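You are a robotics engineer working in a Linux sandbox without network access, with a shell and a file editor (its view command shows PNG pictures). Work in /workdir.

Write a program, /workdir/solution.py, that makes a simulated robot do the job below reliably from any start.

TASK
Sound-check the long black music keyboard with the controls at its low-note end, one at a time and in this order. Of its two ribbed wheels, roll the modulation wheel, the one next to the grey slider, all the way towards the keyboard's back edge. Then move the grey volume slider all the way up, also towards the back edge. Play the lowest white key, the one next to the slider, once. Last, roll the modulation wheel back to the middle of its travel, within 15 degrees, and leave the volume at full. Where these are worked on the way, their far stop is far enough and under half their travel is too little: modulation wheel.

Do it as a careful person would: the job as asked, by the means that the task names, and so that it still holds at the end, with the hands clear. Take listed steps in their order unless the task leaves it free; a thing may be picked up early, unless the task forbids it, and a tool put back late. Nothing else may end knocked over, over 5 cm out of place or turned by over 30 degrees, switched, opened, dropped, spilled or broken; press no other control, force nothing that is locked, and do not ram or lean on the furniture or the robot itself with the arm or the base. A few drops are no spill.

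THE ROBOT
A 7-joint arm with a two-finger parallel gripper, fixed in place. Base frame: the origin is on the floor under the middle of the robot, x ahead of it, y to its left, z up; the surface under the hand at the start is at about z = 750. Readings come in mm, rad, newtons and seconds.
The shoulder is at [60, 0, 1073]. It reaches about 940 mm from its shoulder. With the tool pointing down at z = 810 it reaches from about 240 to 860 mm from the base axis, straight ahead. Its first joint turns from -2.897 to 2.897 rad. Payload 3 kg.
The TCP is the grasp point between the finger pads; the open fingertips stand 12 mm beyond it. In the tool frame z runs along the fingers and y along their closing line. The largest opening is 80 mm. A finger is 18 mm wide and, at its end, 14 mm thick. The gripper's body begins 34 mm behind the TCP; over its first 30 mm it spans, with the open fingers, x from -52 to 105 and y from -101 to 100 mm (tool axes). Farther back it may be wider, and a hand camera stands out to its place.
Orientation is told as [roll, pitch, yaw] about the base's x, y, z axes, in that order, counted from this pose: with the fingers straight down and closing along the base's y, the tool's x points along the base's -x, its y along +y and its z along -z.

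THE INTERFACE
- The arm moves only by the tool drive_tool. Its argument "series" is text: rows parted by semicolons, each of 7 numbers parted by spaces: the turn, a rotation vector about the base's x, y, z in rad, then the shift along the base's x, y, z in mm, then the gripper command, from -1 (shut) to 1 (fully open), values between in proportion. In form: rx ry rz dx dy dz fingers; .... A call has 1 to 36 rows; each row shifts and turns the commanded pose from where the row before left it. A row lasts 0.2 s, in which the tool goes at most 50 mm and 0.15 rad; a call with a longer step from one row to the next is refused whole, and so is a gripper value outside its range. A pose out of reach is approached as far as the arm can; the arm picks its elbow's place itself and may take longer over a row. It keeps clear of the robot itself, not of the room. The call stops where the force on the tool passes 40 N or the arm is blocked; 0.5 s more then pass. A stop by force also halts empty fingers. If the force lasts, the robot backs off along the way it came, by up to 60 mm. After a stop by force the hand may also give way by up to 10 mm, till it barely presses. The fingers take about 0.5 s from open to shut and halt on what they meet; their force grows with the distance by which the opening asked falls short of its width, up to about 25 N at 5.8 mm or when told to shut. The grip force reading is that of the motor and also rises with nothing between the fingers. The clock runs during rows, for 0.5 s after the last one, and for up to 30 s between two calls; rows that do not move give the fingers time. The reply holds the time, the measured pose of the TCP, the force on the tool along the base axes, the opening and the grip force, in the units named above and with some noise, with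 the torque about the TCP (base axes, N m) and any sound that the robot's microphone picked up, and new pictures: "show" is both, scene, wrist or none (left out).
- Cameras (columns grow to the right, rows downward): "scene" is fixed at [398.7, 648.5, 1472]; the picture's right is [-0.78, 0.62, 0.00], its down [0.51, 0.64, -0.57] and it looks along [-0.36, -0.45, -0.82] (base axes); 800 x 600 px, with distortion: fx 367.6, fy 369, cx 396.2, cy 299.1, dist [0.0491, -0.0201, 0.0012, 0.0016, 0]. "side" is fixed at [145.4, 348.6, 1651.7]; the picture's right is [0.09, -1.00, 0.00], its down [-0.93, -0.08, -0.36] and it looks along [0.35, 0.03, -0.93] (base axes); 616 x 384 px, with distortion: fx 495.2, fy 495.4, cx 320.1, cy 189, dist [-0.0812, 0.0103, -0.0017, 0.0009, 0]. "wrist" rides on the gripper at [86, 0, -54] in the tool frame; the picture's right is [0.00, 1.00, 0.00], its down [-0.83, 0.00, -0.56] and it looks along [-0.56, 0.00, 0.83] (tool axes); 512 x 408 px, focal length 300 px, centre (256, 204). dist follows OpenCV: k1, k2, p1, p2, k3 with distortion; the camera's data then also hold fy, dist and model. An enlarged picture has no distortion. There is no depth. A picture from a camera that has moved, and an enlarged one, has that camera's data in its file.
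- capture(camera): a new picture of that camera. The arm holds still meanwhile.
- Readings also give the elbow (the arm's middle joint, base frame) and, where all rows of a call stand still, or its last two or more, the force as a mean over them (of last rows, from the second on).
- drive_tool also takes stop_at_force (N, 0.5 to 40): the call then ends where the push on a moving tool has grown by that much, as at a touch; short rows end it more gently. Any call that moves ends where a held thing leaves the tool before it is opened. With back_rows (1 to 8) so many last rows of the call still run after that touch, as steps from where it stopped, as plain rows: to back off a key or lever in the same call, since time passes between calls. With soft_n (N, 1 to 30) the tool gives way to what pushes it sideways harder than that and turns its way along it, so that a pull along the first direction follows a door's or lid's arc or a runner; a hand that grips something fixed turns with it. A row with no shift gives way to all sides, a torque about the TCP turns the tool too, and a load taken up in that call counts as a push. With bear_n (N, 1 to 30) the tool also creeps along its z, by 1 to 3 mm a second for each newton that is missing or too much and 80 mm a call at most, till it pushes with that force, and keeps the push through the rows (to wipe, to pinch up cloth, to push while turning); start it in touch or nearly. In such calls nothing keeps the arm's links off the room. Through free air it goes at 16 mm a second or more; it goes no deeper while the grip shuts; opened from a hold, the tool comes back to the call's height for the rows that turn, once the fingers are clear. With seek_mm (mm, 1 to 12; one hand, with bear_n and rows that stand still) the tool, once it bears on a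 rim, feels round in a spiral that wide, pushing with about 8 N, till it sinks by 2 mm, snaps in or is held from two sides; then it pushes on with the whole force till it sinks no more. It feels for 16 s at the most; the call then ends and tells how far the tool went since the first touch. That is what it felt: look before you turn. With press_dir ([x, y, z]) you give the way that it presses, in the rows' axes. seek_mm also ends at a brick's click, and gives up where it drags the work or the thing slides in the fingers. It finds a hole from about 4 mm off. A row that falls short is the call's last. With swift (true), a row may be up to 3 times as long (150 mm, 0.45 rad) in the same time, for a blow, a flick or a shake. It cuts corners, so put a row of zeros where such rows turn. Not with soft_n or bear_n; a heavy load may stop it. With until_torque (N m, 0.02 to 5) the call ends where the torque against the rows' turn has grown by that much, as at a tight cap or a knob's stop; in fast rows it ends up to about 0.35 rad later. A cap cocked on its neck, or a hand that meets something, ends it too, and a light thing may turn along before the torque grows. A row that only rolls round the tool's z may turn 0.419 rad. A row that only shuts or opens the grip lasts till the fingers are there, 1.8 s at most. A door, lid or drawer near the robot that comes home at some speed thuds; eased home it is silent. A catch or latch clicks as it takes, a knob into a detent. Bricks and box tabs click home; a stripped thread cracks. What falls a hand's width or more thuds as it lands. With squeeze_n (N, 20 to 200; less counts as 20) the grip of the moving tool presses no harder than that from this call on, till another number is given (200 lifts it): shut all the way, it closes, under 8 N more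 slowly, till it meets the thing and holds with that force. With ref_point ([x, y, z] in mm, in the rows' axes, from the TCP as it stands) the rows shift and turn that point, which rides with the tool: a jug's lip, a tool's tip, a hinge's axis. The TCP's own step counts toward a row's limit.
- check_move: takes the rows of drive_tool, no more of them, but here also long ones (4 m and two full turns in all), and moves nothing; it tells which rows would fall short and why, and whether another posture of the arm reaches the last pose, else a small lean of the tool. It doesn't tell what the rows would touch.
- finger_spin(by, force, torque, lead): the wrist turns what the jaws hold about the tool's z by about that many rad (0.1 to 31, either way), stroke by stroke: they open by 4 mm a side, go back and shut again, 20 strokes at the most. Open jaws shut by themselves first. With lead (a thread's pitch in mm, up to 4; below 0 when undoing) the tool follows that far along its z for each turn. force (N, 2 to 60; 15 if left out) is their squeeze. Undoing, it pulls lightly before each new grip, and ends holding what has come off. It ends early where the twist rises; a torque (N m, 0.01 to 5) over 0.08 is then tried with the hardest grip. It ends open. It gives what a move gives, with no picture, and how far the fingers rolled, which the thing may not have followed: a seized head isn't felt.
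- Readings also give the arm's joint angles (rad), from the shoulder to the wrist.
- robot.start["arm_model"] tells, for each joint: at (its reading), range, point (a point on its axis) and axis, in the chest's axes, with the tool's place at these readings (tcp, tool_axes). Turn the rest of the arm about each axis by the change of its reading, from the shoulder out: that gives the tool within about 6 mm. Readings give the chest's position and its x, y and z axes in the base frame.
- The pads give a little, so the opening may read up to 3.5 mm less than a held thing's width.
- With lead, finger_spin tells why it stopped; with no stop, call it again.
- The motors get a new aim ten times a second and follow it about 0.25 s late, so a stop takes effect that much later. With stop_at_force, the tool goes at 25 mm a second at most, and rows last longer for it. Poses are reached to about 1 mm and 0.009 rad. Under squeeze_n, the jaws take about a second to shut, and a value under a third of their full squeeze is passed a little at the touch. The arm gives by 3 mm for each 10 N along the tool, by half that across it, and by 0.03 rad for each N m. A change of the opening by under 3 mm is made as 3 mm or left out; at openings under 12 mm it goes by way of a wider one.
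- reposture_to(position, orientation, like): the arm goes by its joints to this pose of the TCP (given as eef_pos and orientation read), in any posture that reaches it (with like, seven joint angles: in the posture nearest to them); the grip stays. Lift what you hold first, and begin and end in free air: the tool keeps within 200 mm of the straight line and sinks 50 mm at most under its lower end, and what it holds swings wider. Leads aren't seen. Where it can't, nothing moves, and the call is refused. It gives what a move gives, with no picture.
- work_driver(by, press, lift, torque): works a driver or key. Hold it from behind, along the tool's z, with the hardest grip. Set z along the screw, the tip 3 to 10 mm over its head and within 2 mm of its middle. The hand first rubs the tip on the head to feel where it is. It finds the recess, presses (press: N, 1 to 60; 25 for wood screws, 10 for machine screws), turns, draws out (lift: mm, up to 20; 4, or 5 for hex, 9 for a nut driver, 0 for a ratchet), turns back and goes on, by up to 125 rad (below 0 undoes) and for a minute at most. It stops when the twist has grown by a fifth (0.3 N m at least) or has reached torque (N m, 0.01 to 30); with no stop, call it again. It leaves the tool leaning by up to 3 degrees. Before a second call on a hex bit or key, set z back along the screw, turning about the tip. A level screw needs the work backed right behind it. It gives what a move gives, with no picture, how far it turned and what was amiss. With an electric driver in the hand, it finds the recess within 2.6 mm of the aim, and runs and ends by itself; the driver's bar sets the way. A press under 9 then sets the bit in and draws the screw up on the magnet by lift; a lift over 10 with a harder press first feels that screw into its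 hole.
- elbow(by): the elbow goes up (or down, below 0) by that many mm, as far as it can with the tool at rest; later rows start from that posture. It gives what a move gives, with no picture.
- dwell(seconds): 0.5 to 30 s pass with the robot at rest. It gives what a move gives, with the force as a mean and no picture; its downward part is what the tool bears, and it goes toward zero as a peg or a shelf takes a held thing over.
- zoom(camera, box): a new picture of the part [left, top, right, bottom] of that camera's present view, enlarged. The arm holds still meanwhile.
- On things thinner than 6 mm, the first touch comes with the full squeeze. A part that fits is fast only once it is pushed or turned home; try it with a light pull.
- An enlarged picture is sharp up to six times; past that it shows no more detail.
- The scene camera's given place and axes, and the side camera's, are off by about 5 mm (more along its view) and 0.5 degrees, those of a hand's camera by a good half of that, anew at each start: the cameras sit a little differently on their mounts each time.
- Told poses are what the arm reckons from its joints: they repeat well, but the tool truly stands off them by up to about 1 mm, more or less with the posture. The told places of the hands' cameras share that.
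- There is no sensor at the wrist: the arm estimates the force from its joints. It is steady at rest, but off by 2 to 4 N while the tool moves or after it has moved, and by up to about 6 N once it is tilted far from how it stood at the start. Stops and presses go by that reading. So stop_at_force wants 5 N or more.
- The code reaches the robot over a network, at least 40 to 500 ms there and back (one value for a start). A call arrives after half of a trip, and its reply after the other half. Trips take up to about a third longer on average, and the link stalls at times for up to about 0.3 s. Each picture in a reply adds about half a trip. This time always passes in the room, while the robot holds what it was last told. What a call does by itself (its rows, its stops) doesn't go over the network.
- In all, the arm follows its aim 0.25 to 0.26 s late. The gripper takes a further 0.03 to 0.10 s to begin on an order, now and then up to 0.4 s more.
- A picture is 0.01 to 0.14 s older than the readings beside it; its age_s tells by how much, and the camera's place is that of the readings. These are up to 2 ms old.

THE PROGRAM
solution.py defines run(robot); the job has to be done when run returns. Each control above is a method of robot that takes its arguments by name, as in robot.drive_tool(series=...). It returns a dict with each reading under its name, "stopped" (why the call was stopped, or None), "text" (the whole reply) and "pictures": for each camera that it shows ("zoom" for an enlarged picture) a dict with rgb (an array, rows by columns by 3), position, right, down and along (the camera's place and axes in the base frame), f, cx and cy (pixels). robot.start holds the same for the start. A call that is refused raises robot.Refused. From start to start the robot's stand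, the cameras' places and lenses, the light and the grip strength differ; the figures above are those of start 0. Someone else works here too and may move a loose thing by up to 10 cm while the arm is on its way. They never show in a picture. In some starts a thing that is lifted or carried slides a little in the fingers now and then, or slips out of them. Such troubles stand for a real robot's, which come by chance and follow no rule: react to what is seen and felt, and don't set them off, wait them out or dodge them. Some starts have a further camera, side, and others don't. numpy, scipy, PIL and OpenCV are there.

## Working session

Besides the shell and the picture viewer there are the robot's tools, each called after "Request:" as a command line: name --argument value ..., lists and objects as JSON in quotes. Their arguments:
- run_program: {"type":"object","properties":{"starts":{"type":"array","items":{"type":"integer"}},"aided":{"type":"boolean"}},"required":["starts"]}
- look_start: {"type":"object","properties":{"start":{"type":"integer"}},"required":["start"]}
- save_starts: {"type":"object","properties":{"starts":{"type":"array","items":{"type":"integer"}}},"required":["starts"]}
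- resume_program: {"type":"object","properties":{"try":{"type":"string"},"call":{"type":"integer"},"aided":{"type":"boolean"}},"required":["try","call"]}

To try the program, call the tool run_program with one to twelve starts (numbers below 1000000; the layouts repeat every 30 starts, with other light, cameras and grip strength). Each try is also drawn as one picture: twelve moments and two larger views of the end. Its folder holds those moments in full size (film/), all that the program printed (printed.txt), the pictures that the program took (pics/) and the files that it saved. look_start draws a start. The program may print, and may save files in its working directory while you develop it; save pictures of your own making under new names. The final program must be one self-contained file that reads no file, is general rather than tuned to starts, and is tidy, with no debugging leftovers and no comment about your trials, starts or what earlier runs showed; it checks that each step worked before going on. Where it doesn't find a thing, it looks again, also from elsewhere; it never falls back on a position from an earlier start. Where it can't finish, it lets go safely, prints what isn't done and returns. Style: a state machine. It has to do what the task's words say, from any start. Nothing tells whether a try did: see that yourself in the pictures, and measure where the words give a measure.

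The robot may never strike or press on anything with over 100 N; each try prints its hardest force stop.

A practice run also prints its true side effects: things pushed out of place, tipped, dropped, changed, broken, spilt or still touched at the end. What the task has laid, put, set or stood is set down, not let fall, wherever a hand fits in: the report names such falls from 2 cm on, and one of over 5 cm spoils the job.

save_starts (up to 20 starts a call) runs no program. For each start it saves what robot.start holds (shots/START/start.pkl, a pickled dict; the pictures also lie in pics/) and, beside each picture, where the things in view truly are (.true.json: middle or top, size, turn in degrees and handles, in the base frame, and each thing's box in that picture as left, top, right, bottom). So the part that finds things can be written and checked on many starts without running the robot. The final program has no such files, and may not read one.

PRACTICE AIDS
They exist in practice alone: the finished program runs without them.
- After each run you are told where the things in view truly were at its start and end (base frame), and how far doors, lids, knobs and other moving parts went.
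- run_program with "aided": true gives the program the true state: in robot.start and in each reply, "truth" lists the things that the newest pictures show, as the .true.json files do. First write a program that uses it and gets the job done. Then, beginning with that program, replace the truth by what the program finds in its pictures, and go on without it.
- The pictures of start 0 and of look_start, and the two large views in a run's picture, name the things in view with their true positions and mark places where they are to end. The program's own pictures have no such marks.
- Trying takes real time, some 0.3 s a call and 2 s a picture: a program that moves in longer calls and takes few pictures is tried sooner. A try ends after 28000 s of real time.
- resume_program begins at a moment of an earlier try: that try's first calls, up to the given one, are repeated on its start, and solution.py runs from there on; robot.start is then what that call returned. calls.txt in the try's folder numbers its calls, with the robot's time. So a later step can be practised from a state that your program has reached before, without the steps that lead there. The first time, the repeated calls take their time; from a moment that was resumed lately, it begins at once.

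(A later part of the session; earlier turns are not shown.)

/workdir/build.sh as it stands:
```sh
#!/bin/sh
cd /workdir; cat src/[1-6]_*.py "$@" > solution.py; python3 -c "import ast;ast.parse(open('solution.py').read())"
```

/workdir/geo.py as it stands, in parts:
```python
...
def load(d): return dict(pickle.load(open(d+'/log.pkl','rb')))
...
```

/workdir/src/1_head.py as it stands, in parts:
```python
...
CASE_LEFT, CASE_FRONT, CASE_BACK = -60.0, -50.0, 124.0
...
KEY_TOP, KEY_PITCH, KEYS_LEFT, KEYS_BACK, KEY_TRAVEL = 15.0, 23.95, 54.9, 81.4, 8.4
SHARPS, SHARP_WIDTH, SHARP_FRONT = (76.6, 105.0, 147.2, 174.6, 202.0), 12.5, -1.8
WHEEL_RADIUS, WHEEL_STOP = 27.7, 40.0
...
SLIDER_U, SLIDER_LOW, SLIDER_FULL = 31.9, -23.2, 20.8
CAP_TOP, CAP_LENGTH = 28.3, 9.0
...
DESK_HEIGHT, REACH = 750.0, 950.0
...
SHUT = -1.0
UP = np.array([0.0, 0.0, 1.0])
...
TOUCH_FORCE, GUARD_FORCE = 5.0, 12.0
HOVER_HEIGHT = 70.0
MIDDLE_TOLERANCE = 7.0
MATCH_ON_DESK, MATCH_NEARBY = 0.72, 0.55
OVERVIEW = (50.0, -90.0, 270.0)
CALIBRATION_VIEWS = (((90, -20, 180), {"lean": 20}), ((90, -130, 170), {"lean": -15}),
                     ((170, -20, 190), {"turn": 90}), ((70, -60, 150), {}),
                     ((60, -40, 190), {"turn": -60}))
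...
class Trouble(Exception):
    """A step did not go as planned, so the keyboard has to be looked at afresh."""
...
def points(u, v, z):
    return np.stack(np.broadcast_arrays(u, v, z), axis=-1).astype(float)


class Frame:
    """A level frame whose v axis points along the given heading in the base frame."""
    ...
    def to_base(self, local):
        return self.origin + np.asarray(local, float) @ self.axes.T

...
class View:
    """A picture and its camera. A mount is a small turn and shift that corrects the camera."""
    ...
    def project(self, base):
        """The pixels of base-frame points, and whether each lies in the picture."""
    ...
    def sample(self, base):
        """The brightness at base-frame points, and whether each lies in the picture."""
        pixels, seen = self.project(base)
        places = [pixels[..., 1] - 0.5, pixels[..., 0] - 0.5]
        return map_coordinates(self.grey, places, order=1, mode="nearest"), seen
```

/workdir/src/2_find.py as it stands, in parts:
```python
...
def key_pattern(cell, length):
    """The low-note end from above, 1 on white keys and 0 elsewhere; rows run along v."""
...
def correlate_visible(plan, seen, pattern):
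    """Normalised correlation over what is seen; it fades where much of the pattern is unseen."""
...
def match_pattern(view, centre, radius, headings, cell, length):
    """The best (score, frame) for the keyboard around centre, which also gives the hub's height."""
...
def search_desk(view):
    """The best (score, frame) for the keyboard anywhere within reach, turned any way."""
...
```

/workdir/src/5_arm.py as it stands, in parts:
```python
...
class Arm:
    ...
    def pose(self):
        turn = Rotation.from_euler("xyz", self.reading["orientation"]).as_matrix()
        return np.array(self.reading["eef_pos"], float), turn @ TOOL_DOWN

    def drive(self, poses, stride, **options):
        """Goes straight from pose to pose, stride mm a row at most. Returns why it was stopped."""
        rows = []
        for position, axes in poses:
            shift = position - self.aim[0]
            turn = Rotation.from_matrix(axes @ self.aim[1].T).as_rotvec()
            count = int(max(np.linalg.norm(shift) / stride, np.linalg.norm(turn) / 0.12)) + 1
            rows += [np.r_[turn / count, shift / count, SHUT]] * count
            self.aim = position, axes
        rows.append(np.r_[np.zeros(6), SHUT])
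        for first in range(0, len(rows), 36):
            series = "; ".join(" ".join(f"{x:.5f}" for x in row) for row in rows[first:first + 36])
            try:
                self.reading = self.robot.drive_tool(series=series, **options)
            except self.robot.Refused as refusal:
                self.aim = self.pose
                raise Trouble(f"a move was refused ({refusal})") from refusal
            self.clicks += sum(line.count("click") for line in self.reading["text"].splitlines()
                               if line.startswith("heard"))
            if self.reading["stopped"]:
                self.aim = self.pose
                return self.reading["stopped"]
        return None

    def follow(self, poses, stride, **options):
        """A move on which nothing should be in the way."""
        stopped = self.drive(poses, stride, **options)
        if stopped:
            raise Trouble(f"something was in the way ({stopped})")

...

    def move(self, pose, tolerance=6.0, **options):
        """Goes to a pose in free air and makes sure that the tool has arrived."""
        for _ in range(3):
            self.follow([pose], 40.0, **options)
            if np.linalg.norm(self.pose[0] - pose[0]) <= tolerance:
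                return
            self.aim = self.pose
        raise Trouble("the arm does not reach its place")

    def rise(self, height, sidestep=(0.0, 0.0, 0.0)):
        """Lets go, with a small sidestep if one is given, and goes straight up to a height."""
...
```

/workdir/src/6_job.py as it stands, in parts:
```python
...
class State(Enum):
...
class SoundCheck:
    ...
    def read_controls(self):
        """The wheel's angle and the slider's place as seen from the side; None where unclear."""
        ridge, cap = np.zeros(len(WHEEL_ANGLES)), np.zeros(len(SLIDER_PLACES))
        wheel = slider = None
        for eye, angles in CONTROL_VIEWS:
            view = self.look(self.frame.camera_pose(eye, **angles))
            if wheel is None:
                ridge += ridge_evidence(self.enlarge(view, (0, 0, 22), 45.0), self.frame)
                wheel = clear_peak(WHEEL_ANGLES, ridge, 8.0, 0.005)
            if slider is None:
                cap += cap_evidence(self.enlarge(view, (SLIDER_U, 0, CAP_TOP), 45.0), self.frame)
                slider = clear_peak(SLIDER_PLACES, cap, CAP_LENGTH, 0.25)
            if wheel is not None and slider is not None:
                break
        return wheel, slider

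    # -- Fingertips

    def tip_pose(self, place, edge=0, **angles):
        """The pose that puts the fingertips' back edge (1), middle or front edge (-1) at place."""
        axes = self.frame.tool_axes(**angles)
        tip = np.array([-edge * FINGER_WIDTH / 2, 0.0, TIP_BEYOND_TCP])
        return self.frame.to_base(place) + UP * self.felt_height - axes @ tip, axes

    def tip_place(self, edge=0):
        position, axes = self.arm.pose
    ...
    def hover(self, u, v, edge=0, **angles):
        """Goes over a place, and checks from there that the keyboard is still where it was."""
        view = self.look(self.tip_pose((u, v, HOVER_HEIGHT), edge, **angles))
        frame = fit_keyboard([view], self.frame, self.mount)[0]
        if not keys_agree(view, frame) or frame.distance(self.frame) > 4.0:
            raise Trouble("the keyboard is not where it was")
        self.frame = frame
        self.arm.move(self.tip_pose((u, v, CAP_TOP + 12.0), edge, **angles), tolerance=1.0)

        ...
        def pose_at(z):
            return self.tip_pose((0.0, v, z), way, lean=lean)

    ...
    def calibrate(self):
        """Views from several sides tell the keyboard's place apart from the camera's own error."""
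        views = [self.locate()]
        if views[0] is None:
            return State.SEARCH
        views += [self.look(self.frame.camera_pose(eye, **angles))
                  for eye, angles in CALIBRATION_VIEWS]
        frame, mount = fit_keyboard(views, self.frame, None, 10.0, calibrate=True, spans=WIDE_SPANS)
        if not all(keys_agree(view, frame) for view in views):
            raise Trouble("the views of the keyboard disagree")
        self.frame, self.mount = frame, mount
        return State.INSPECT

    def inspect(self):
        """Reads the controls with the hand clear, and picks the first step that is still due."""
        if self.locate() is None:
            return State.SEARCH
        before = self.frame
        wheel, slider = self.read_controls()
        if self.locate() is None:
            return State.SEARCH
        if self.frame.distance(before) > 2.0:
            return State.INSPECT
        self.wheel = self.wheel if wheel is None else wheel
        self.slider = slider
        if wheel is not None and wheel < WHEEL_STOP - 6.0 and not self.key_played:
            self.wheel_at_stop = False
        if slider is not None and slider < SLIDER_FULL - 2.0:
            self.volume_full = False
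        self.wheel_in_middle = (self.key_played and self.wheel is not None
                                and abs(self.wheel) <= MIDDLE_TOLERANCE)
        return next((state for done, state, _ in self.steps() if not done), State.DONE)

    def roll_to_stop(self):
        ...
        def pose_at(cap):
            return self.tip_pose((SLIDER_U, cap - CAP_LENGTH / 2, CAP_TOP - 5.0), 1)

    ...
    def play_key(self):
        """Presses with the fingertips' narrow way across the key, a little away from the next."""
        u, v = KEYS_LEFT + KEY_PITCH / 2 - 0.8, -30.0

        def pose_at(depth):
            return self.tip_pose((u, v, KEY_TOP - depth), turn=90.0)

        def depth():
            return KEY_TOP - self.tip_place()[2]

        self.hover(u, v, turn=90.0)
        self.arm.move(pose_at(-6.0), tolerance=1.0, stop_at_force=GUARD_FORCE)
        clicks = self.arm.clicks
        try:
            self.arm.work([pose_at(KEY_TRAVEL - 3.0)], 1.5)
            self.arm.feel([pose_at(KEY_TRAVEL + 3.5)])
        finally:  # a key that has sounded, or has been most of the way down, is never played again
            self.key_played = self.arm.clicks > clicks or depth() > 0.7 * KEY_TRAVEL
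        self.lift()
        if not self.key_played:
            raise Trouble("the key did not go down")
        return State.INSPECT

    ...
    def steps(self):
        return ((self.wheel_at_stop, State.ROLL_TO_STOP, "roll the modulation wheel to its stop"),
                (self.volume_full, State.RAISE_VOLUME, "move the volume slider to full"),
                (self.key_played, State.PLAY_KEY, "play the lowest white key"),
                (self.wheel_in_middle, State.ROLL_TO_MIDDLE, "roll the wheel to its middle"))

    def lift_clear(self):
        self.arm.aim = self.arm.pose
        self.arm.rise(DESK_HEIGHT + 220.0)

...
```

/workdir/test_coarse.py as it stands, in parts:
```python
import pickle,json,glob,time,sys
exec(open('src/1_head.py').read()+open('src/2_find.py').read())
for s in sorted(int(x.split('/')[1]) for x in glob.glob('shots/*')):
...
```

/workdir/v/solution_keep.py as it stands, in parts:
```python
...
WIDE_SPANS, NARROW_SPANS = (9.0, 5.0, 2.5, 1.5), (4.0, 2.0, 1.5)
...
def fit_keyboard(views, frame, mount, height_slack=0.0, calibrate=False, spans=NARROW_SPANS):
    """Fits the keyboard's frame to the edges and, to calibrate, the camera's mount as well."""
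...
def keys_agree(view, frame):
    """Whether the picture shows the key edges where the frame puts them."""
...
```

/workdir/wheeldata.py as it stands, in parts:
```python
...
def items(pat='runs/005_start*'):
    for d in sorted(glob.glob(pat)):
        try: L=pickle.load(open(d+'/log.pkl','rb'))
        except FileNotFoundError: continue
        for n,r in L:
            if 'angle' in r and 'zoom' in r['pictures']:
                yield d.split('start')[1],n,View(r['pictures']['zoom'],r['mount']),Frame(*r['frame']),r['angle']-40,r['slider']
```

Request:
run_program --starts '[22]' --aided true

```text
start 22: the program ran to its end; ended at 24 s after 24 calls; force stops 0; side effects: none; picture: runs/010_start22/film.png
truly, at the start (base frame, mm): modulation wheel middle [495.0, 432.0, 790.0], turned to -0.0 degrees (shut 0.0, open 80.0); volume slider middle [518.0, 409.0, 813.0], slid to 22.0 (shut 0.0, open 44.0); first octave c key middle [548.0, 393.0, 799.0], turned to -0.0 degrees (shut 0.0, open 3.0); pitch wheel middle [474.0, 453.0, 790.0], turned to -0.0 degrees (shut -40.0, open 40.0); microphone receiver middle [388.0, 558.0, 754.0], turned 40.0 degrees; octave down button middle [515.0, 496.0, 807.0], slid to -0.0 (shut 0.0, open 2.0); usb stick middle [310.0, 616.0, 754.0], turned 25.0 degrees; octave up button middle [537.0, 475.0, 807.0], slid to -0.0 (shut 0.0, open 2.0); midi keyboard power switch middle [560.0, 453.0, 808.0], turned to 10.0 degrees (shut -10.0, open 10.0); usb stick middle [330.0, 656.0, 754.0], turned 33.0 degrees; first octave d key middle [568.0, 376.0, 799.0], turned to -0.0 degrees (shut 0.0, open 3.0); usb stick middle [421.0, 632.0, 754.0], turned 17.0 degrees; usb stick middle [376.0, 653.0, 754.0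], turned 55.0 degrees; first octave c sharp key middle [579.0, 409.0, 804.0], turned to -0.0 degrees (shut 0.0, open 3.0); first octave e key middle [586.0, 357.0, 799.0], turned to -0.0 degrees (shut 0.0, open 3.0); first octave d sharp key middle [600.0, 389.0, 804.0], turned to -0.0 degrees (shut 0.0, open 3.0)
truly, at the end (base frame, mm): modulation wheel middle [495.0, 432.0, 790.0], turned to -0.0 degrees (shut 0.0, open 80.0); volume slider middle [518.0, 409.0, 813.0], slid to 22.0 (shut 0.0, open 44.0); first octave c key middle [548.0, 393.0, 799.0], turned to -0.0 degrees (shut 0.0, open 3.0); first octave d key middle [568.0, 376.0, 799.0], turned to -0.0 degrees (shut 0.0, open 3.0); first octave e key middle [586.0, 357.0, 799.0], turned to -0.0 degrees (shut 0.0, open 3.0); first octave c sharp key middle [579.0, 409.0, 804.0], turned to -0.0 degrees (shut 0.0, open 3.0); first octave d sharp key middle [600.0, 389.0, 804.0], turned to -0.0 degrees (shut 0.0, open 3.0); first octave f key middle [599.0, 343.0, 799.0], turned to -0.0 degrees (shut 0.0, open 3.0); first octave f sharp key middle [630.0, 360.0, 804.0], turned to -0.0 degrees (shut 0.0, open 3.0); first octave g key middle [618.0, 326.0, 799.0], turned to -0.0 degrees (shut 0.0, open 3.0); midi keyboard power switch middle [560.0, 453.0, 808.0], turned to 10.0 degrees (shut -10.0, open 10.0); first octave g sharp key middle [650.0, 341.0, 804.0], turned to -0.0 degrees (shut 0.0, open 3.0); octave up button middle [537.0, 475.0, 807.0], slid to -0.0 (shut 0.0, open 2.0); first octave a key middle [637.0, 308.0, 799.0], turned to -0.0 degrees (shut 0.0, open 3.0); pitch wheel middle [474.0, 453.0, 790.0], turned to -0.0 degrees (shut -40.0, open 40.0); first octave a sharp key middle [670.0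, 322.0, 804.0], turned to -0.0 degrees (shut 0.0, open 3.0)
truly, parts that move: modulation wheel turns from 0 (shut) to 80 (open) degrees: -0 at the start, -0 to -0 on the way, -0 at the end; volume slider slides from 0 (shut) to 44 (open) mm: 22 at the start, 22 to 22 on the way, 22 at the end; first octave c key turns from 0 (shut) to 3 (open) degrees: -0 at the start, -0 to -0 on the way, -0 at the end; pitch wheel turns from -40 (shut) to 40 (open) degrees: -0 at the start, -0 to -0 on the way, -0 at the end; octave down button slides from 0 (shut) to 2 (open) mm: -0 at the start, -0 to -0 on the way, -0 at the end; octave up button slides from 0 (shut) to 2 (open) mm: -0 at the start, -0 to -0 on the way, -0 at the end; midi keyboard power switch turns from -10 (shut) to 10 (open) degrees: 10 at the start, 10 to 10 on the way, 10 at the end; first octave d key turns from 0 (shut) to 3 (open) degrees: -0 at the start, -0 to -0 on the way, -0 at the end
2.3:[-0.   0.3 -0.2][-0.04, 0.2, -0.02] 3.1:[-0.   0.3  0.1][-0.0, 0.16, -0.02] 3.8:[-0.   0.3  0.1][-0.0, 0.16, -0.02] 4.6:[-0.   0.3  0.1][-0.0, 0.16, -0.02] 5.3:[-0.   0.3  0.1][-0.0, 0.16, -0.02]
7.7:[-0.1 -0.7 -0.8][-0.11, -0.12, -0.02] 8.4:[-0.2 -0.4 -0.4][-0.03, -0.2, -0.02] 9.2:[-0.2 -0.5 -0.3][-0.03, -0.2, -0.02] 9.9:[-0.2 -0.5 -0.4][-0.03, -0.2, -0.02] 10.7:[-0.2 -0.5 -0.4][-0.03, -0.2, -0.02]
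13.4:[ 0.2 -0.3  0.1][0.06, -0.21, -0.05] 14.1:[ 0.2 -0.1  0. ][-0.02, -0.29, 0.04] 14.9:[ 0.2 -0.1  0. ][0.01, -0.17, 0.07] 15.6:[ 0.2 -0.1  0.1][0.06, -0.21, 0.07] 16.4:[ 0.3 -0.1  0.1][-0.02, -0.29, 0.04]
20.7:[-0.4  0.2 -0.4][-0.21, 0.36, -0.01] 21.4:[-0.4  0.2 -0.2][-0.13, 0.28, -0.12] 22.2:[-0.4  0.2 -0.2][-0.13, 0.28, -0.12] 22.9:[-0.4  0.2 -0.2][-0.21, 0.36, -0.06] 23.7:[-0.4  0.2 -0.2][-0.21, 0.36, -0.06]
```

```bash
cd /workdir && cp -r src v/src_backup1 && python3 - <<'EOF'
import re
def sub(path, old, new):
    s=open(path).read(); assert s.count(old)==1,(path,old,s.count(old)); open(path,'w').write(s.replace(old,new))
A='src/5_arm.py'; J='src/6_job.py'; H='src/1_head.py'
sub(A,'def drive(self, poses, stride, **options):','def drive(self, poses, stride, still_rows=1, **options):')
sub(A,'rows.append(np.r_[np.zeros(6), SHUT])','rows += [np.r_[np.zeros(6), SHUT]] * still_rows')
sub(A,'''    def move(self, pose, tolerance=6.0, **options):
        """Goes to a pose in free air and makes sure that the tool has arrived."""
        for _ in range(3):
            self.follow([pose], 40.0, **options)
            if np.linalg.norm(self.pose[0] - pose[0]) <= tolerance:
''','''    def move(self, pose, stride=40.0, tolerance=6.0, **options):
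        """Goes to a pose in free air, settles, and makes sure that the tool has arrived."""
        for _ in range(3):
            self.follow([pose], stride, still_rows=4, **options)
            if np.linalg.norm(self.pose[0] - pose[0]) <= tolerance:
''')
sub(J,'self.arm.move(self.tip_pose((u, v, CAP_TOP + 12.0), edge, **angles), tolerance=1.0)',
      'self.arm.move(self.tip_pose((u, v, CAP_TOP + 12.0), edge, **angles), 10.0, tolerance=2.0)')
sub(J,'self.arm.move(pose_at(-6.0), tolerance=1.0, stop_at_force=GUARD_FORCE)',
      'self.arm.move(pose_at(-6.0), 4.0, tolerance=1.5, stop_at_force=GUARD_FORCE)')
sub(J,'''        frame, mount = fit_keyboard(views, self.frame, None, 10.0, calibrate=True, spans=WIDE_SPANS)
        if not all(keys_agree(view, frame) for view in views):
            raise Trouble("the views of the keyboard disagree")
        self.frame, self.mount = frame, mount
        return State.INSPECT
''','''        for _ in range(2):  # one view that does not fit with the rest may be left out
            frame, mount = fit_keyboard(views, self.frame, None, 10.0, True, WIDE_SPANS)
            agreeing = [view for view in views if keys_agree(view, frame)]
            if len(agreeing) == len(views):
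                self.frame, self.mount = frame, mount
                return State.INSPECT
            if len(agreeing) < len(CALIBRATION_VIEWS):
                break
            views = agreeing
        raise Trouble("the views of the keyboard disagree")
''')
sub(J,'''        self.wheel = self.wheel if wheel is None else wheel
        self.slider = slider
        if wheel is not None and wheel < WHEEL_STOP - 6.0 and not self.key_played:
            self.wheel_at_stop = False
        if slider is not None and slider < SLIDER_FULL - 2.0:
            self.volume_full = False
        self.wheel_in_middle = (self.key_played and self.wheel is not None
                                and abs(self.wheel) <= MIDDLE_TOLERANCE)
        return next((state for done, state, _ in self.steps() if not done), State.DONE)
''','''        if wheel is None:
            print("The wheel's ridge is not clear in the pictures; going by the fingertips.")
        else:
            self.wheel = wheel
            if not self.key_played and self.too_far(State.ROLL_TO_STOP, WHEEL_STOP - wheel, 5.0):
                self.wheel_at_stop = False
        self.slider = slider
        if slider is not None and self.too_far(State.RAISE_VOLUME, SLIDER_FULL - slider, 1.7):
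            self.volume_full = False
        self.wheel_in_middle = (self.key_played and self.wheel is not None
                                and not self.too_far(State.ROLL_TO_MIDDLE, abs(self.wheel), 6.0))
        return next((state for done, state, _ in self.steps() if not done), State.DONE)
''')
sub(J,'''    # -- Fingertips
''','''    def too_far(self, step, miss, tolerance):
        """Judges a step's result. Once the step is repeated, the camera's own error is allowed."""
        return miss > tolerance * (2 if self.visits[step] > 1 else 1)

    # -- Fingertips
''')
sub(J,'''        self.arm.aim = self.arm.pose
        self.arm.rise(DESK_HEIGHT + 220.0)''','''        self.arm.rise(DESK_HEIGHT + 220.0)''')
sub(H,'MIDDLE_TOLERANCE = 7.0\n','')
EOF
./build.sh src/dev_log.py; cat test_coarse.py; python3 - <<'EOF'
import pickle,numpy as np,glob
for k in range(20):
    s=pickle.load(open(f'/workdir/shots/{k}/start.pkl','rb'))
    print(k,s['eef_pos'],s['orientation'],list(s['pictures']),np.round(s['pictures']['scene']['position']))
EOF
```

```text
import pickle,json,glob,time,sys
exec(open('src/1_head.py').read()+open('src/2_find.py').read())
for s in sorted(int(x.split('/')[1]) for x in glob.glob('shots/*')):
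    d=pickle.load(open(f'shots/{s}/start.pkl','rb'))
    T={}
    for f in glob.glob(f'shots/{s}/pics/*.true.json'):
        for x in json.load(open(f))['things']: T[x['name']]=x
    O=np.array(T['modulation wheel']['pivot']); out=f'{s:3d}'; t=time.time()
    for c,p in d['pictures'].items():
        sc,fr=search_desk(View(p,has_fingers=c=='wrist'))
        out+=f' | {c} {sc:.2f} d={np.linalg.norm(fr.origin-O):5.0f} a={np.degrees(fr.heading)-46.2:5.0f}'
    print(out,round(time.time()-t,1),flush=True)
0 [5.1, 498.6, 1066.2] [0.0, 0.002, 0.002] ['scene', 'wrist', 'side'] [ 399.  648. 1472.]
1 [135.1, 365.0, 988.0] [0.0, 0.0, 0.0] ['scene', 'wrist', 'side'] [ 399.  499. 1312.]
2 [353.6, 332.2, 1045.6] [0.0, 0.002, 0.0] ['scene', 'wrist', 'side'] [  52. -498. 1473.]
3 [71.4, 458.4, 1001.8] [0.0, 0.0, -0.002] ['scene', 'wrist', 'side'] [ 399. -498. 1472.]
4 [63.2, 397.3, 1049.8] [0.0, 0.0, 0.002] ['scene', 'wrist', 'side'] [ 400. -647. 1474.]
5 [550.2, -12.2, 1022.8] [0.0, 0.0, 0.0] ['scene', 'wrist', 'side'] [ 401.  498. 1312.]
6 [247.0, 345.0, 1041.4] [0.0, 0.0, 0.0] ['scene', 'wrist', 'side'] [  50.  648. 1472.]
7 [401.9, 110.9, 1023.2] [-0.002, 0.002, 0.002] ['scene', 'wrist', 'side'] [ 220. -497. 1313.]
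8 [400.2, 91.4, 1093.0] [0.0, -0.002, 0.001] ['scene', 'wrist', 'side'] [  52.  498. 1313.]
9 [415.3, 73.8, 1050.3] [0.0, 0.0, 0.0] ['scene', 'wrist', 'side'] [  52.  498. 1312.]
10 [229.1, 443.3, 991.4] [0.0, 0.0, 0.002] ['scene', 'wrist', 'side'] [ 399. -497. 1313.]
11 [341.6, 344.8, 1069.7] [0.002, 0.0, -0.002] ['scene', 'wrist', 'side'] [  52. -498. 1474.]
12 [513.1, 224.2, 992.6] [0.0, 0.0, 0.0] ['scene', 'wrist', 'side'] [ 221.  649. 1471.]
13 [214.2, 444.9, 1067.9] [0.0, 0.0, 0.0] ['scene', 'wrist', 'side'] [ 399.  648. 1472.]
14 [98.9, 385.0, 998.1] [0.0, 0.0, 0.0] ['scene', 'wrist', 'side'] [ 398. -497. 1313.]
15 [530.2, 66.4, 1049.4] [-0.002, 0.0, 0.001] ['scene', 'wrist', 'side'] [  51. -498. 1473.]
16 [256.4, 422.8, 1090.7] [0.002, -0.002, 0.003] ['scene', 'wrist', 'side'] [ 399.  499. 1312.]
17 [371.9, 369.5, 1013.5] [0.0, 0.0, 0.002] ['scene', 'wrist', 'side'] [ 220. -497. 1314.]
18 [370.7, 115.5, 1076.5] [0.0, 0.0, 0.002] ['scene', 'wrist', 'side'] [  53.  500. 1313.]
19 [318.2, 374.6, 998.8] [0.0, 0.0, -0.002] ['scene', 'wrist', 'side'] [  52. -648. 1473.]
```

Request:
save_starts --starts '[26,27,28,29,31,47,58,73,99,134,277,505,1012,2346,7781,15003,48217,130555,400021,777776]'

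```text
shots/26: start.pkl, pics/000_scene.true.json, pics/000_wrist.true.json, pics/000_side.true.json
shots/27: start.pkl, pics/000_scene.true.json, pics/000_wrist.true.json, pics/000_side.true.json
shots/28: start.pkl, pics/000_scene.true.json, pics/000_wrist.true.json, pics/000_side.true.json
shots/29: start.pkl, pics/000_scene.true.json, pics/000_wrist.true.json, pics/000_side.true.json
shots/31: start.pkl, pics/000_scene.true.json, pics/000_wrist.true.json, pics/000_side.true.json
shots/47: start.pkl, pics/000_scene.true.json, pics/000_wrist.true.json, pics/000_side.true.json
shots/58: start.pkl, pics/000_scene.true.json, pics/000_wrist.true.json, pics/000_side.true.json
shots/73: start.pkl, pics/000_scene.true.json, pics/000_wrist.true.json, pics/000_side.true.json
shots/99: start.pkl, pics/000_scene.true.json, pics/000_wrist.true.json, pics/000_side.true.json
shots/134: start.pkl, pics/000_scene.true.json, pics/000_wrist.true.json, pics/000_side.true.json
shots/277: start.pkl, pics/000_scene.true.json, pics/000_wrist.true.json, pics/000_side.true.json
shots/505: start.pkl, pics/000_scene.true.json, pics/000_wrist.true.json, pics/000_side.true.json
shots/1012: start.pkl, pics/000_scene.true.json, pics/000_wrist.true.json, pics/000_side.true.json
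shots/2346: start.pkl, pics/000_scene.true.json, pics/000_wrist.true.json, pics/000_side.true.json
shots/7781: start.pkl, pics/000_scene.true.json, pics/000_wrist.true.json, pics/000_side.true.json
shots/15003: start.pkl, pics/000_scene.true.json, pics/000_wrist.true.json, pics/000_side.true.json
shots/48217: start.pkl, pics/000_scene.true.json, pics/000_wrist.true.json, pics/000_side.true.json
shots/130555: start.pkl, pics/000_scene.true.json, pics/000_wrist.true.json, pics/000_side.true.json
shots/400021: start.pkl, pics/000_scene.true.json, pics/000_wrist.true.json, pics/000_side.true.json
shots/777776: start.pkl, pics/000_scene.true.json, pics/000_wrist.true.json, pics/000_side.true.json
```

```bash
cd /workdir && cat > test_coarse.py <<'EOF'
import pickle,json,glob,time,sys
exec(open('src/1_head.py').read()+open('src/2_find.py').read())
HUBS=np.array([[460,467,790],[495,432,790],[531,397,790.]])
for s in sorted(int(x.split('/')[1]) for x in glob.glob('shots/*')):
    if s<int(sys.argv[1]): continue
    d=pickle.load(open(f'shots/{s}/start.pkl','rb'))
    T={}
    for f in glob.glob(f'shots/{s}/pics/*.true.json'):
        for x in json.load(open(f))['things']: T[x['name']]=x
    O=np.array(T['modulation wheel']['pivot']) if 'modulation wheel' in T else None
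    out=f'{s:6d} {O} {np.round(d["eef_pos"])}'; t=time.time()
    for c,p in d['pictures'].items():
        if c=='wrist': continue
        sc,fr=search_desk(View(p))
        dist=np.linalg.norm(fr.origin-O) if O is not None else np.linalg.norm(HUBS-fr.origin,axis=1).min()
        out+=f' | {c} {sc:.2f} d={dist:5.0f} a={np.degrees(fr.heading)-46.2:5.0f}'
    print(out,round(time.time()-t,1),flush=True)
EOF
python3 test_coarse.py 20
```

```text
    26 [496. 432. 790.] [406. 266. 992.] | scene 0.77 d=    3 a=   -0 | side 0.88 d=    5 a=   -0 1.0
    27 [496. 432. 790.] [ 218.  511. 1020.] | scene 0.86 d=   19 a=    1 | side 0.88 d=    4 a=   -0 1.0
    28 [496. 432. 790.] [ 339.  446. 1045.] | scene 0.89 d=   19 a=    2 | side 0.88 d=    8 a=   -0 1.0
    29 [496. 432. 790.] [ 398.  320. 1035.] | scene 0.71 d= 1392 a=  226 | side 0.88 d=    7 a=   -0 1.0
    31 [531. 397. 790.] [ 408.  375. 1082.] | scene 0.64 d=  402 a=  135 | side 0.80 d=    3 a=   -1 1.0
    47 [531. 397. 790.] [ 436.  212. 1054.] | scene 0.89 d=   14 a=   -0 | side 0.73 d=    5 a=    1 1.0
    58 [496. 432. 790.] [ 240.  506. 1046.] | scene 0.90 d=   15 a=    1 | side 0.88 d=    3 a=   -0 1.0
    73 [531. 397. 790.] [ 130.  390. 1080.] | scene 0.84 d=    5 a=   -1 | side 0.85 d=    3 a=   -0 1.0
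    99 [460. 467. 790.] [  30.  530. 1022.] | scene 0.87 d=    5 a=    1 | side 0.87 d=    3 a=    1 1.0
   134 [496. 432. 790.] [ 361.  428. 1054.] | scene 0.89 d=   23 a=    2 | side 0.81 d=    4 a=   -0 1.0
   277 [531. 397. 790.] [ 410.  -50. 1086.] | scene 0.91 d=    7 a=    1 | side 0.89 d=    9 a=   -0 1.0
   505 [495. 432. 790.] [ 218.  487. 1090.] | scene 0.87 d=   12 a=    2 | side 0.62 d=    3 a=  315 1.1
  1012 [495. 432. 790.] [235. 445. 990.] | scene 0.89 d=   21 a=    1 | side 0.86 d=   11 a=   -0 1.1
  2346 [460. 467. 790.] [ 518.  174. 1037.] | scene 0.77 d=    6 a=   -0 | side 0.63 d=    7 a=   -2 1.0
  7781 [495. 432. 790.] [ 164.  376. 1026.] | scene 0.69 d=  764 a=  181 | side 0.89 d=   10 a=   -0 1.0
 15003 [460. 467. 790.] [ 74. 424. 995.] | scene 0.85 d=   21 a=    1 | side 0.87 d=    5 a=   -0 1.1
 48217 [531. 397. 790.] [ 393.  291. 1030.] | scene 0.65 d= 1185 a=  277 | side 0.67 d=  353 a=  178 1.1
130555 [495. 432. 790.] [ 177.  367. 1057.] | scene 0.86 d=   16 a=    2 | side 0.87 d=    4 a=   -0 1.1
400021 [531. 397. 790.] [ 525.  -14. 1047.] | scene 0.74 d=   15 a=   -0 | side 0.88 d=    7 a=    1 1.1
777776 [496. 432. 790.] [ 525.   47. 1061.] | scene 0.85 d=   10 a=   -0 | side 0.87 d=    9 a=   -0 1.1
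```

```bash
cd /workdir && cat > ovc.py <<'EOF'
import pickle,json,glob,time,sys
exec(open('src/1_head.py').read()+open('src/2_find.py').read())
tiles=[]
for a in sys.argv[2:]:
    s,c=a.split(':')
    d=pickle.load(open(f'shots/{s}/start.pkl','rb')); p=d['pictures'][c]; v=View(p)
    sc,fr=search_desk(v); im=p['rgb'][...,::-1].copy()
    px=v.project(fr.to_base(points(np.array([-60,320,320,-60]),np.array([-50,-50,124,124]),15)))[0]
    cv2.polylines(im,[px.astype(np.int32)],True,(0,0,255),1)
    cv2.putText(im,f'{a} {sc:.2f} {fr.origin.round()}',(5,20),0,0.6,(0,255,255),2)
    tiles.append(cv2.resize(im,(800,600)))
rows=[np.hstack(tiles[i:i+2]) for i in range(0,len(tiles),2)]
cv2.imwrite(sys.argv[1],np.vstack(rows))
EOF
python3 ovc.py v/false1.png 29:scene 31:scene 7781:scene 48217:scene
```

```text
(no output)
```

View /workdir/v/false1.png

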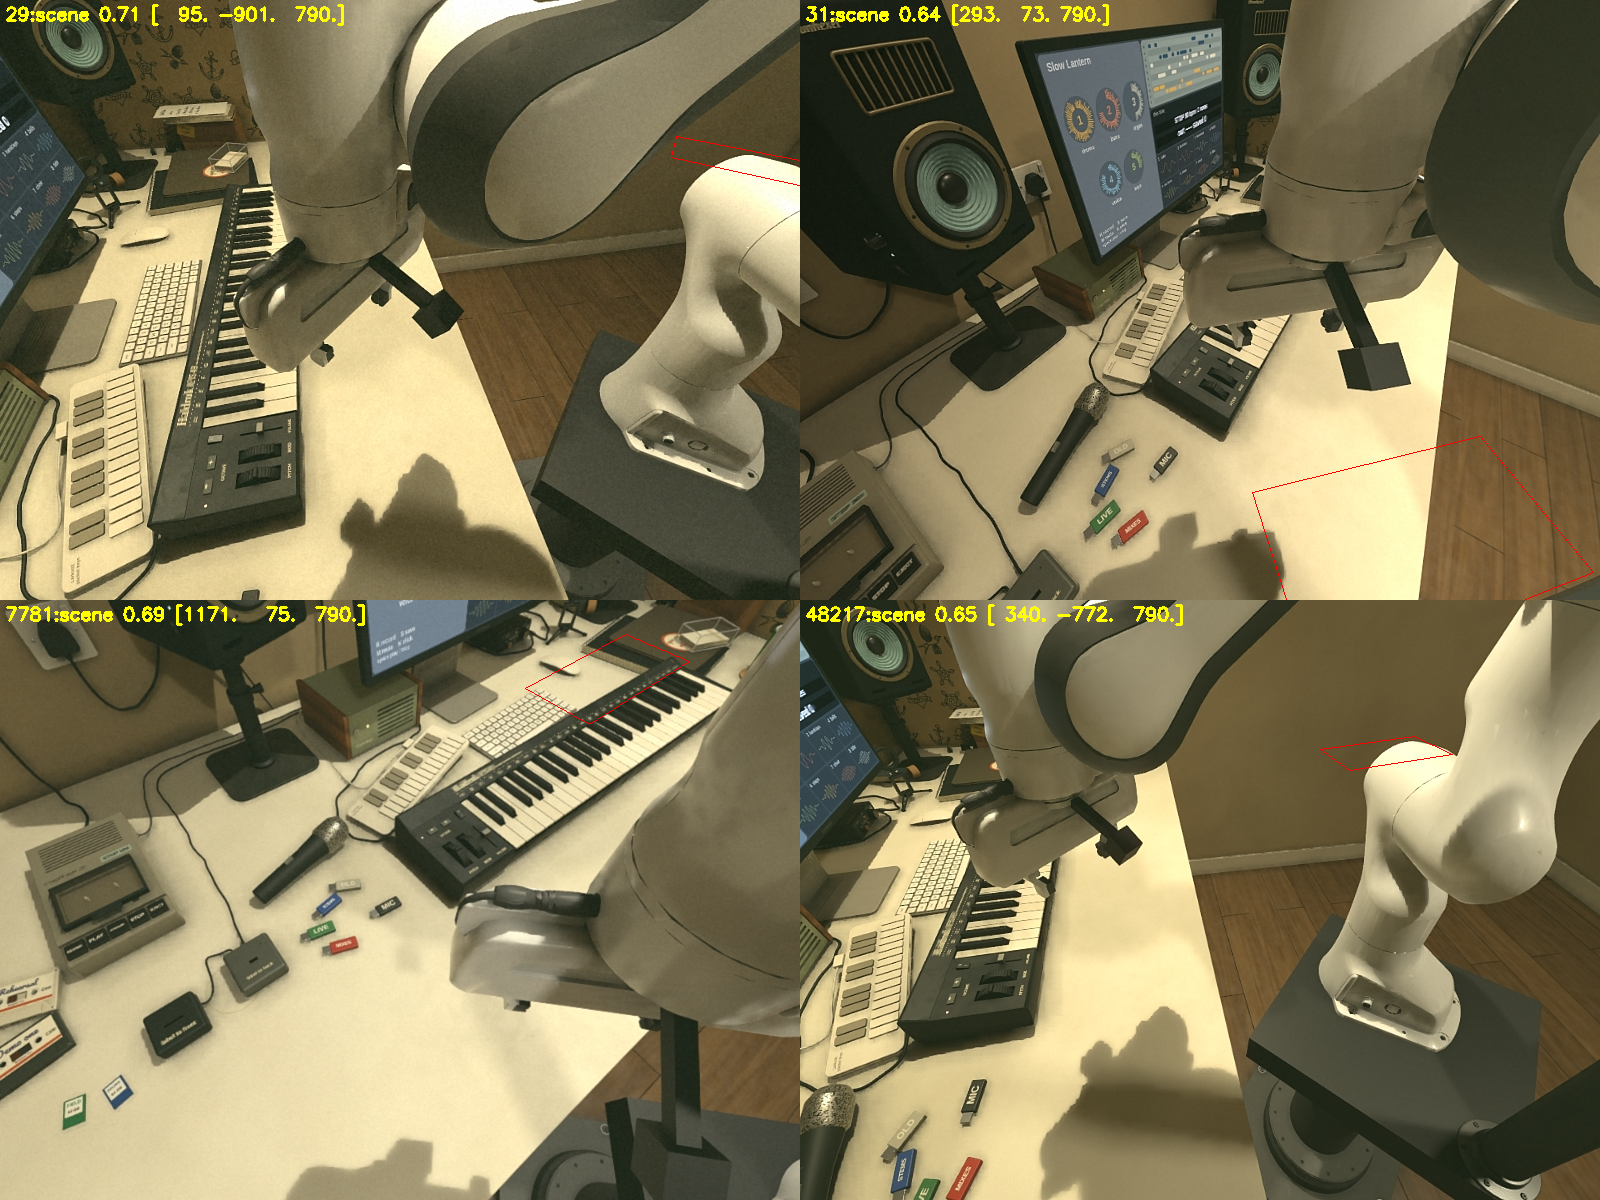

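```bash
cd /workdir && cat > test_stripe.py <<'EOF'
import pickle,json,glob,time,sys
exec(open('src/1_head.py').read()+open('src/2_find.py').read())
def match_all(view, centre, radius, headings, cell, length):
    size = 2 * int((radius + length) / cell)
    steps = (np.arange(2 * size) + 0.5 - size) * cell / 2
    grey, seen = view.sample(centre + points(steps[None, :], steps[:, None], KEY_TOP))
    plan = cv2.resize(np.dstack([np.log((grey + 20.0) / 100.0), seen]).astype(np.float32),
                      (size, size), interpolation=cv2.INTER_AREA)
    pattern = key_pattern(cell, length)
    out=[]
    for heading in headings:
        turn = cv2.getRotationMatrix2D(((size - 1) / 2,) * 2, np.degrees(heading) - 90.0, 1.0)
        brightness, seen = cv2.split(cv2.warpAffine(plan, turn, (size, size)))
        scores = correlate_visible(brightness, (seen > 0.99).astype(np.float32), pattern)
        _, score, _, (column, row) = cv2.minMaxLoc(scores)
        hub = [(column - size / 2) * cell - CASE_LEFT, (row - size / 2) * cell - CASE_FRONT, 0]
        out.append((score, Frame(Frame(centre, heading).to_base(hub), heading)))
    return sorted(out,key=lambda m:-m[0])
def stripes(view,frame,length=230,maxshift=10):
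    u=np.arange(KEYS_LEFT+12,length,1.0)
    in_oct=(u-KEYS_LEFT)%(7*KEY_PITCH)+KEYS_LEFT
    white=(np.abs(in_oct[:,None]-np.array(SHARPS)).min(axis=1)>SHARP_WIDTH/2).astype(float)
    def band(x): return gaussian_filter1d(x,2)-gaussian_filter1d(x,14)
    best=0
    for sh in np.arange(-maxshift,maxshift+1,2):
        g,seen=view.sample(frame.to_base(points(u[:,None]+sh,np.arange(15,70,3.0),KEY_TOP+5)))
        p=band(np.log(g+20).mean(axis=1)); w=band(white)
        best=max(best,(p*w).mean()/np.sqrt(((p*p).mean()+0.002)*(w*w).mean()))
    return best
HUBS=np.array([[460,467,790],[495,432,790],[531,397,790.]])
if __name__=='__main__':
  R=[]
  for s in sorted(int(x.split('/')[1]) for x in glob.glob('shots/*')):
    d=pickle.load(open(f'shots/{s}/start.pkl','rb'))
    T={}
    for f in glob.glob(f'shots/{s}/pics/*.true.json'):
        for x in json.load(open(f))['things']: T[x['name']]=x
    O=np.array(T['modulation wheel']['pivot']); out=f'{s:6d}'; t=time.time()
    for c,p in d['pictures'].items():
        view=View(p)
        C=match_all(view,UP*790,REACH,np.radians(np.arange(0,360,6)),8,320)
        C=[m for m in C if np.linalg.norm(m[1].origin[:2])<REACH][:12]
        tr=[];fa=[]
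        for k,(sc0,fr) in enumerate(C):
            sc,fr=match_pattern(view,fr.origin,40.0,fr.heading+np.radians(np.arange(-6,7,2)),3,320)
            if fr is None: continue
            ok=np.linalg.norm(fr.origin-O)<45 and abs((np.degrees(fr.heading)-46.2+180)%360-180)<15
            (tr if ok else fa).append((sc,stripes(view,fr),k,np.linalg.norm(fr.origin-O)))
        R.append((s,c,tr,fa))
        bt=max(tr,default=(0,0,0,0)); bf=max(fa,default=(0,0,0,0)); bs=max(fa,key=lambda x:x[1],default=(0,0,0,0))
        out+=f' | {c} T {bt[0]:.2f}/{bt[1]:.2f} k{bt[2]} F {bf[0]:.2f}/{bf[1]:.2f} {bs[0]:.2f}/{bs[1]:.2f} d{bs[3]:.0f}'
    print(out,round(time.time()-t,1),flush=True)
  pickle.dump(R,open('v/stripe.pkl','wb'))
EOF
python3 test_stripe.py
```

```text
     0 | scene T 0.85/0.93 k1 F 0.70/0.02 0.69/0.05 d1216 | wrist T 0.62/0.55 k0 F 0.61/0.10 0.53/0.40 d280 | side T 0.85/0.97 k0 F 0.58/0.00 0.53/0.11 d457 3.5
     1 | scene T 0.82/0.89 k0 F 0.69/0.01 0.65/0.18 d684 | wrist T 0.00/0.00 k0 F 0.60/0.25 0.54/0.27 d61 | side T 0.87/0.98 k0 F 0.59/0.27 0.59/0.27 d399 3.5
     2 | scene T 0.87/0.94 k0 F 0.65/0.29 0.64/0.39 d568 | wrist T 0.78/0.83 k1 F 0.56/0.07 0.55/0.36 d198 | side T 0.87/0.98 k0 F 0.72/0.09 0.65/0.18 d410 3.6
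     3 | scene T 0.86/0.94 k2 F 0.71/0.01 0.68/0.04 d621 | wrist T 0.57/0.45 k9 F 0.57/0.26 0.53/0.27 d242 | side T 0.87/0.88 k1 F 0.66/0.17 0.64/0.24 d414 3.7
     4 | scene T 0.88/0.94 k0 F 0.68/0.02 0.63/0.09 d898 | wrist T 0.71/0.53 k1 F 0.59/0.25 0.59/0.25 d87 | side T 0.87/0.98 k1 F 0.59/0.00 0.54/0.04 d522 3.4
     5 | scene T 0.84/0.92 k1 F 0.67/0.00 0.61/0.11 d336 | wrist T 0.00/0.00 k0 F 0.59/0.83 0.59/0.83 d166 | side T 0.89/0.96 k1 F 0.61/0.86 0.61/0.86 d27 3.5
     6 | scene T 0.77/0.88 k1 F 0.68/0.14 0.68/0.15 d1073 | wrist T 0.78/0.86 k1 F 0.62/0.19 0.61/0.25 d179 | side T 0.89/0.97 k1 F 0.59/0.24 0.58/0.29 d506 3.7
     7 | scene T 0.89/0.97 k2 F 0.69/0.03 0.65/0.14 d776 | wrist T 0.77/0.63 k0 F 0.56/0.28 0.56/0.28 d279 | side T 0.73/0.84 k4 F 0.69/0.06 0.63/0.67 d11 3.5
     8 | scene T 0.78/0.91 k0 F 0.70/0.09 0.64/0.15 d371 | wrist T 0.84/0.97 k0 F 0.61/0.02 0.57/0.10 d360 | side T 0.87/0.95 k0 F 0.67/0.00 0.64/0.09 d567 3.7
     9 | scene T 0.78/0.87 k0 F 0.69/0.08 0.63/0.16 d367 | wrist T 0.00/0.00 k0 F 0.67/0.21 0.61/0.28 d416 | side T 0.88/0.97 k0 F 0.60/0.13 0.60/0.14 d392 3.5
    10 | scene T 0.84/0.90 k2 F 0.67/0.06 0.66/0.09 d921 | wrist T 0.65/0.51 k2 F 0.65/0.30 0.65/0.30 d73 | side T 0.85/0.96 k1 F 0.59/0.03 0.58/0.13 d409 3.5
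    11 | scene T 0.89/0.95 k2 F 0.62/0.12 0.62/0.12 d442 | wrist T 0.79/0.87 k1 F 0.54/0.05 0.53/0.13 d101 | side T 0.88/0.97 k0 F 0.74/0.08 0.65/0.22 d408 3.6
    12 | scene T 0.83/0.93 k1 F 0.67/0.08 0.63/0.15 d392 | wrist T 0.71/0.95 k1 F 0.56/0.07 0.49/0.27 d465 | side T 0.81/0.96 k1 F 0.62/0.05 0.60/0.06 d33 3.4
    13 | scene T 0.82/0.89 k0 F 0.70/0.09 0.68/0.13 d843 | wrist T 0.00/0.00 k0 F 0.61/0.12 0.54/0.18 d466 | side T 0.87/0.98 k1 F 0.58/0.03 0.56/0.16 d462 3.4
    14 | scene T 0.86/0.86 k1 F 0.67/0.02 0.58/0.17 d632 | wrist T 0.00/0.00 k0 F 0.59/0.40 0.59/0.45 d82 | side T 0.88/0.95 k0 F 0.57/0.07 0.57/0.32 d387 3.5
    15 | scene T 0.88/0.97 k0 F 0.67/0.07 0.62/0.23 d576 | wrist T 0.00/0.00 k0 F 0.60/0.12 0.60/0.12 d436 | side T 0.88/0.97 k1 F 0.65/0.02 0.63/0.18 d318 3.6
    16 | scene T 0.85/0.91 k1 F 0.70/0.04 0.69/0.13 d1386 | wrist T 0.65/0.79 k0 F 0.61/0.09 0.61/0.09 d305 | side T 0.88/0.87 k0 F 0.64/0.89 0.64/0.89 d50 3.7
    17 | scene T 0.88/0.90 k0 F 0.64/0.07 0.64/0.07 d473 | wrist T 0.66/0.75 k1 F 0.60/0.14 0.57/0.34 d196 | side T 0.77/0.97 k1 F 0.61/0.06 0.59/0.22 d538 3.4
    18 | scene T 0.78/0.91 k1 F 0.61/0.07 0.57/0.13 d402 | wrist T 0.81/0.92 k0 F 0.63/0.20 0.63/0.20 d337 | side T 0.89/0.97 k1 F 0.63/0.23 0.61/0.85 d24 3.4
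    19 | scene T 0.89/0.98 k2 F 0.65/0.05 0.62/0.28 d617 | wrist T 0.00/0.00 k0 F 0.62/0.20 0.55/0.30 d377 | side T 0.88/0.96 k1 F 0.73/0.02 0.69/0.06 d475 3.4
    26 | scene T 0.77/0.86 k1 F 0.65/0.00 0.64/0.29 d409 | wrist T 0.80/0.87 k0 F 0.64/0.14 0.54/0.26 d204 | side T 0.88/0.95 k0 F 0.67/0.09 0.66/0.10 d301 3.4
    27 | scene T 0.86/0.89 k0 F 0.53/0.04 0.52/0.27 d200 | wrist T 0.00/0.00 k0 F 0.62/0.02 0.56/0.32 d372 | side T 0.89/0.96 k1 F 0.62/0.05 0.59/0.15 d461 3.4
    28 | scene T 0.89/0.96 k0 F 0.63/0.06 0.61/0.22 d600 | wrist T 0.00/0.00 k0 F 0.59/0.13 0.57/0.45 d29 | side T 0.88/0.93 k1 F 0.66/0.05 0.65/0.13 d372 3.5
    29 | scene T 0.00/0.00 k0 F 0.71/0.03 0.66/0.25 d405 | wrist T 0.82/0.94 k0 F 0.58/0.32 0.58/0.32 d214 | side T 0.88/0.94 k1 F 0.69/0.07 0.67/0.10 d438 3.5
    31 | scene T 0.00/0.00 k0 F 0.64/0.10 0.64/0.10 d407 | wrist T 0.75/0.91 k1 F 0.56/0.36 0.56/0.36 d526 | side T 0.80/0.95 k1 F 0.65/0.90 0.65/0.90 d9 3.4
    47 | scene T 0.89/0.97 k0 F 0.66/0.15 0.65/0.18 d695 | wrist T 0.84/0.96 k1 F 0.62/0.22 0.59/0.24 d240 | side T 0.74/0.94 k10 F 0.69/0.02 0.65/0.27 d302 3.4
    58 | scene T 0.90/0.95 k2 F 0.70/0.06 0.70/0.07 d491 | wrist T 0.00/0.00 k0 F 0.57/0.03 0.54/0.22 d357 | side T 0.88/0.97 k1 F 0.60/0.19 0.58/0.19 d489 3.5
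    73 | scene T 0.85/0.93 k1 F 0.71/0.05 0.69/0.15 d1075 | wrist T 0.69/0.76 k0 F 0.64/0.24 0.54/0.41 d393 | side T 0.86/0.98 k1 F 0.59/0.01 0.54/0.10 d492 3.5
    99 | scene T 0.87/0.94 k0 F 0.67/0.02 0.67/0.03 d520 | wrist T 0.59/0.42 k8 F 0.56/0.12 0.56/0.20 d96 | side T 0.87/0.98 k1 F 0.53/0.10 0.53/0.15 d524 3.6
   134 | scene T 0.89/0.96 k0 F 0.63/0.00 0.61/0.37 d643 | wrist T 0.74/0.89 k1 F 0.56/0.00 0.54/0.08 d433 | side T 0.81/0.96 k0 F 0.65/0.91 0.65/0.91 d11 3.7
   277 | scene T 0.90/0.97 k0 F 0.65/0.05 0.65/0.06 d463 | wrist T 0.00/0.00 k0 F 0.75/0.91 0.75/0.91 d337 | side T 0.89/0.96 k0 F 0.63/0.03 0.62/0.45 d500 3.7
   505 | scene T 0.87/0.92 k2 F 0.67/0.08 0.65/0.14 d682 | wrist T 0.00/0.00 k0 F 0.59/0.01 0.56/0.10 d418 | side T 0.00/0.00 k0 F 0.62/0.03 0.61/0.17 d15 3.7
  1012 | scene T 0.89/0.95 k1 F 0.64/0.01 0.63/0.13 d486 | wrist T 0.63/0.49 k9 F 0.61/0.02 0.52/0.19 d255 | side T 0.86/0.98 k0 F 0.56/0.04 0.53/0.13 d502 3.5
  2346 | scene T 0.77/0.87 k1 F 0.61/0.10 0.60/0.17 d480 | wrist T 0.00/0.00 k0 F 0.61/0.23 0.61/0.23 d421 | side T 0.65/0.98 k4 F 0.63/0.07 0.63/0.08 d317 3.4
  7781 | scene T 0.76/0.83 k0 F 0.61/0.18 0.53/0.36 d86 | wrist T 0.70/0.70 k0 F 0.58/0.03 0.58/0.06 d80 | side T 0.89/0.93 k0 F 0.58/0.87 0.58/0.87 d17 3.4
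 15003 | scene T 0.86/0.95 k2 F 0.70/0.01 0.63/0.03 d498 | wrist T 0.00/0.00 k0 F 0.59/0.16 0.55/0.20 d80 | side T 0.88/0.98 k1 F 0.49/0.81 0.49/0.81 d19 3.5
 48217 | scene T 0.00/0.00 k0 F 0.65/0.11 0.64/0.36 d441 | wrist T 0.78/0.84 k1 F 0.61/0.32 0.61/0.32 d188 | side T 0.73/0.98 k7 F 0.67/0.10 0.64/0.14 d442 3.7
130555 | scene T 0.86/0.94 k0 F 0.69/0.01 0.69/0.03 d608 | wrist T 0.74/0.78 k1 F 0.64/0.17 0.52/0.35 d400 | side T 0.88/0.98 k1 F 0.58/0.07 0.53/0.15 d424 4.1
400021 | scene T 0.75/0.84 k1 F 0.62/0.04 0.60/0.18 d454 | wrist T 0.00/0.00 k0 F 0.59/0.14 0.53/0.19 d446 | side T 0.88/0.97 k0 F 0.59/0.09 0.57/0.11 d357 3.5
777776 | scene T 0.85/0.95 k1 F 0.66/0.22 0.66/0.22 d508 | wrist T 0.00/0.00 k0 F 0.66/0.94 0.66/0.95 d165 | side T 0.87/0.98 k1 F 0.65/0.13 0.65/0.13 d514 3.7
```

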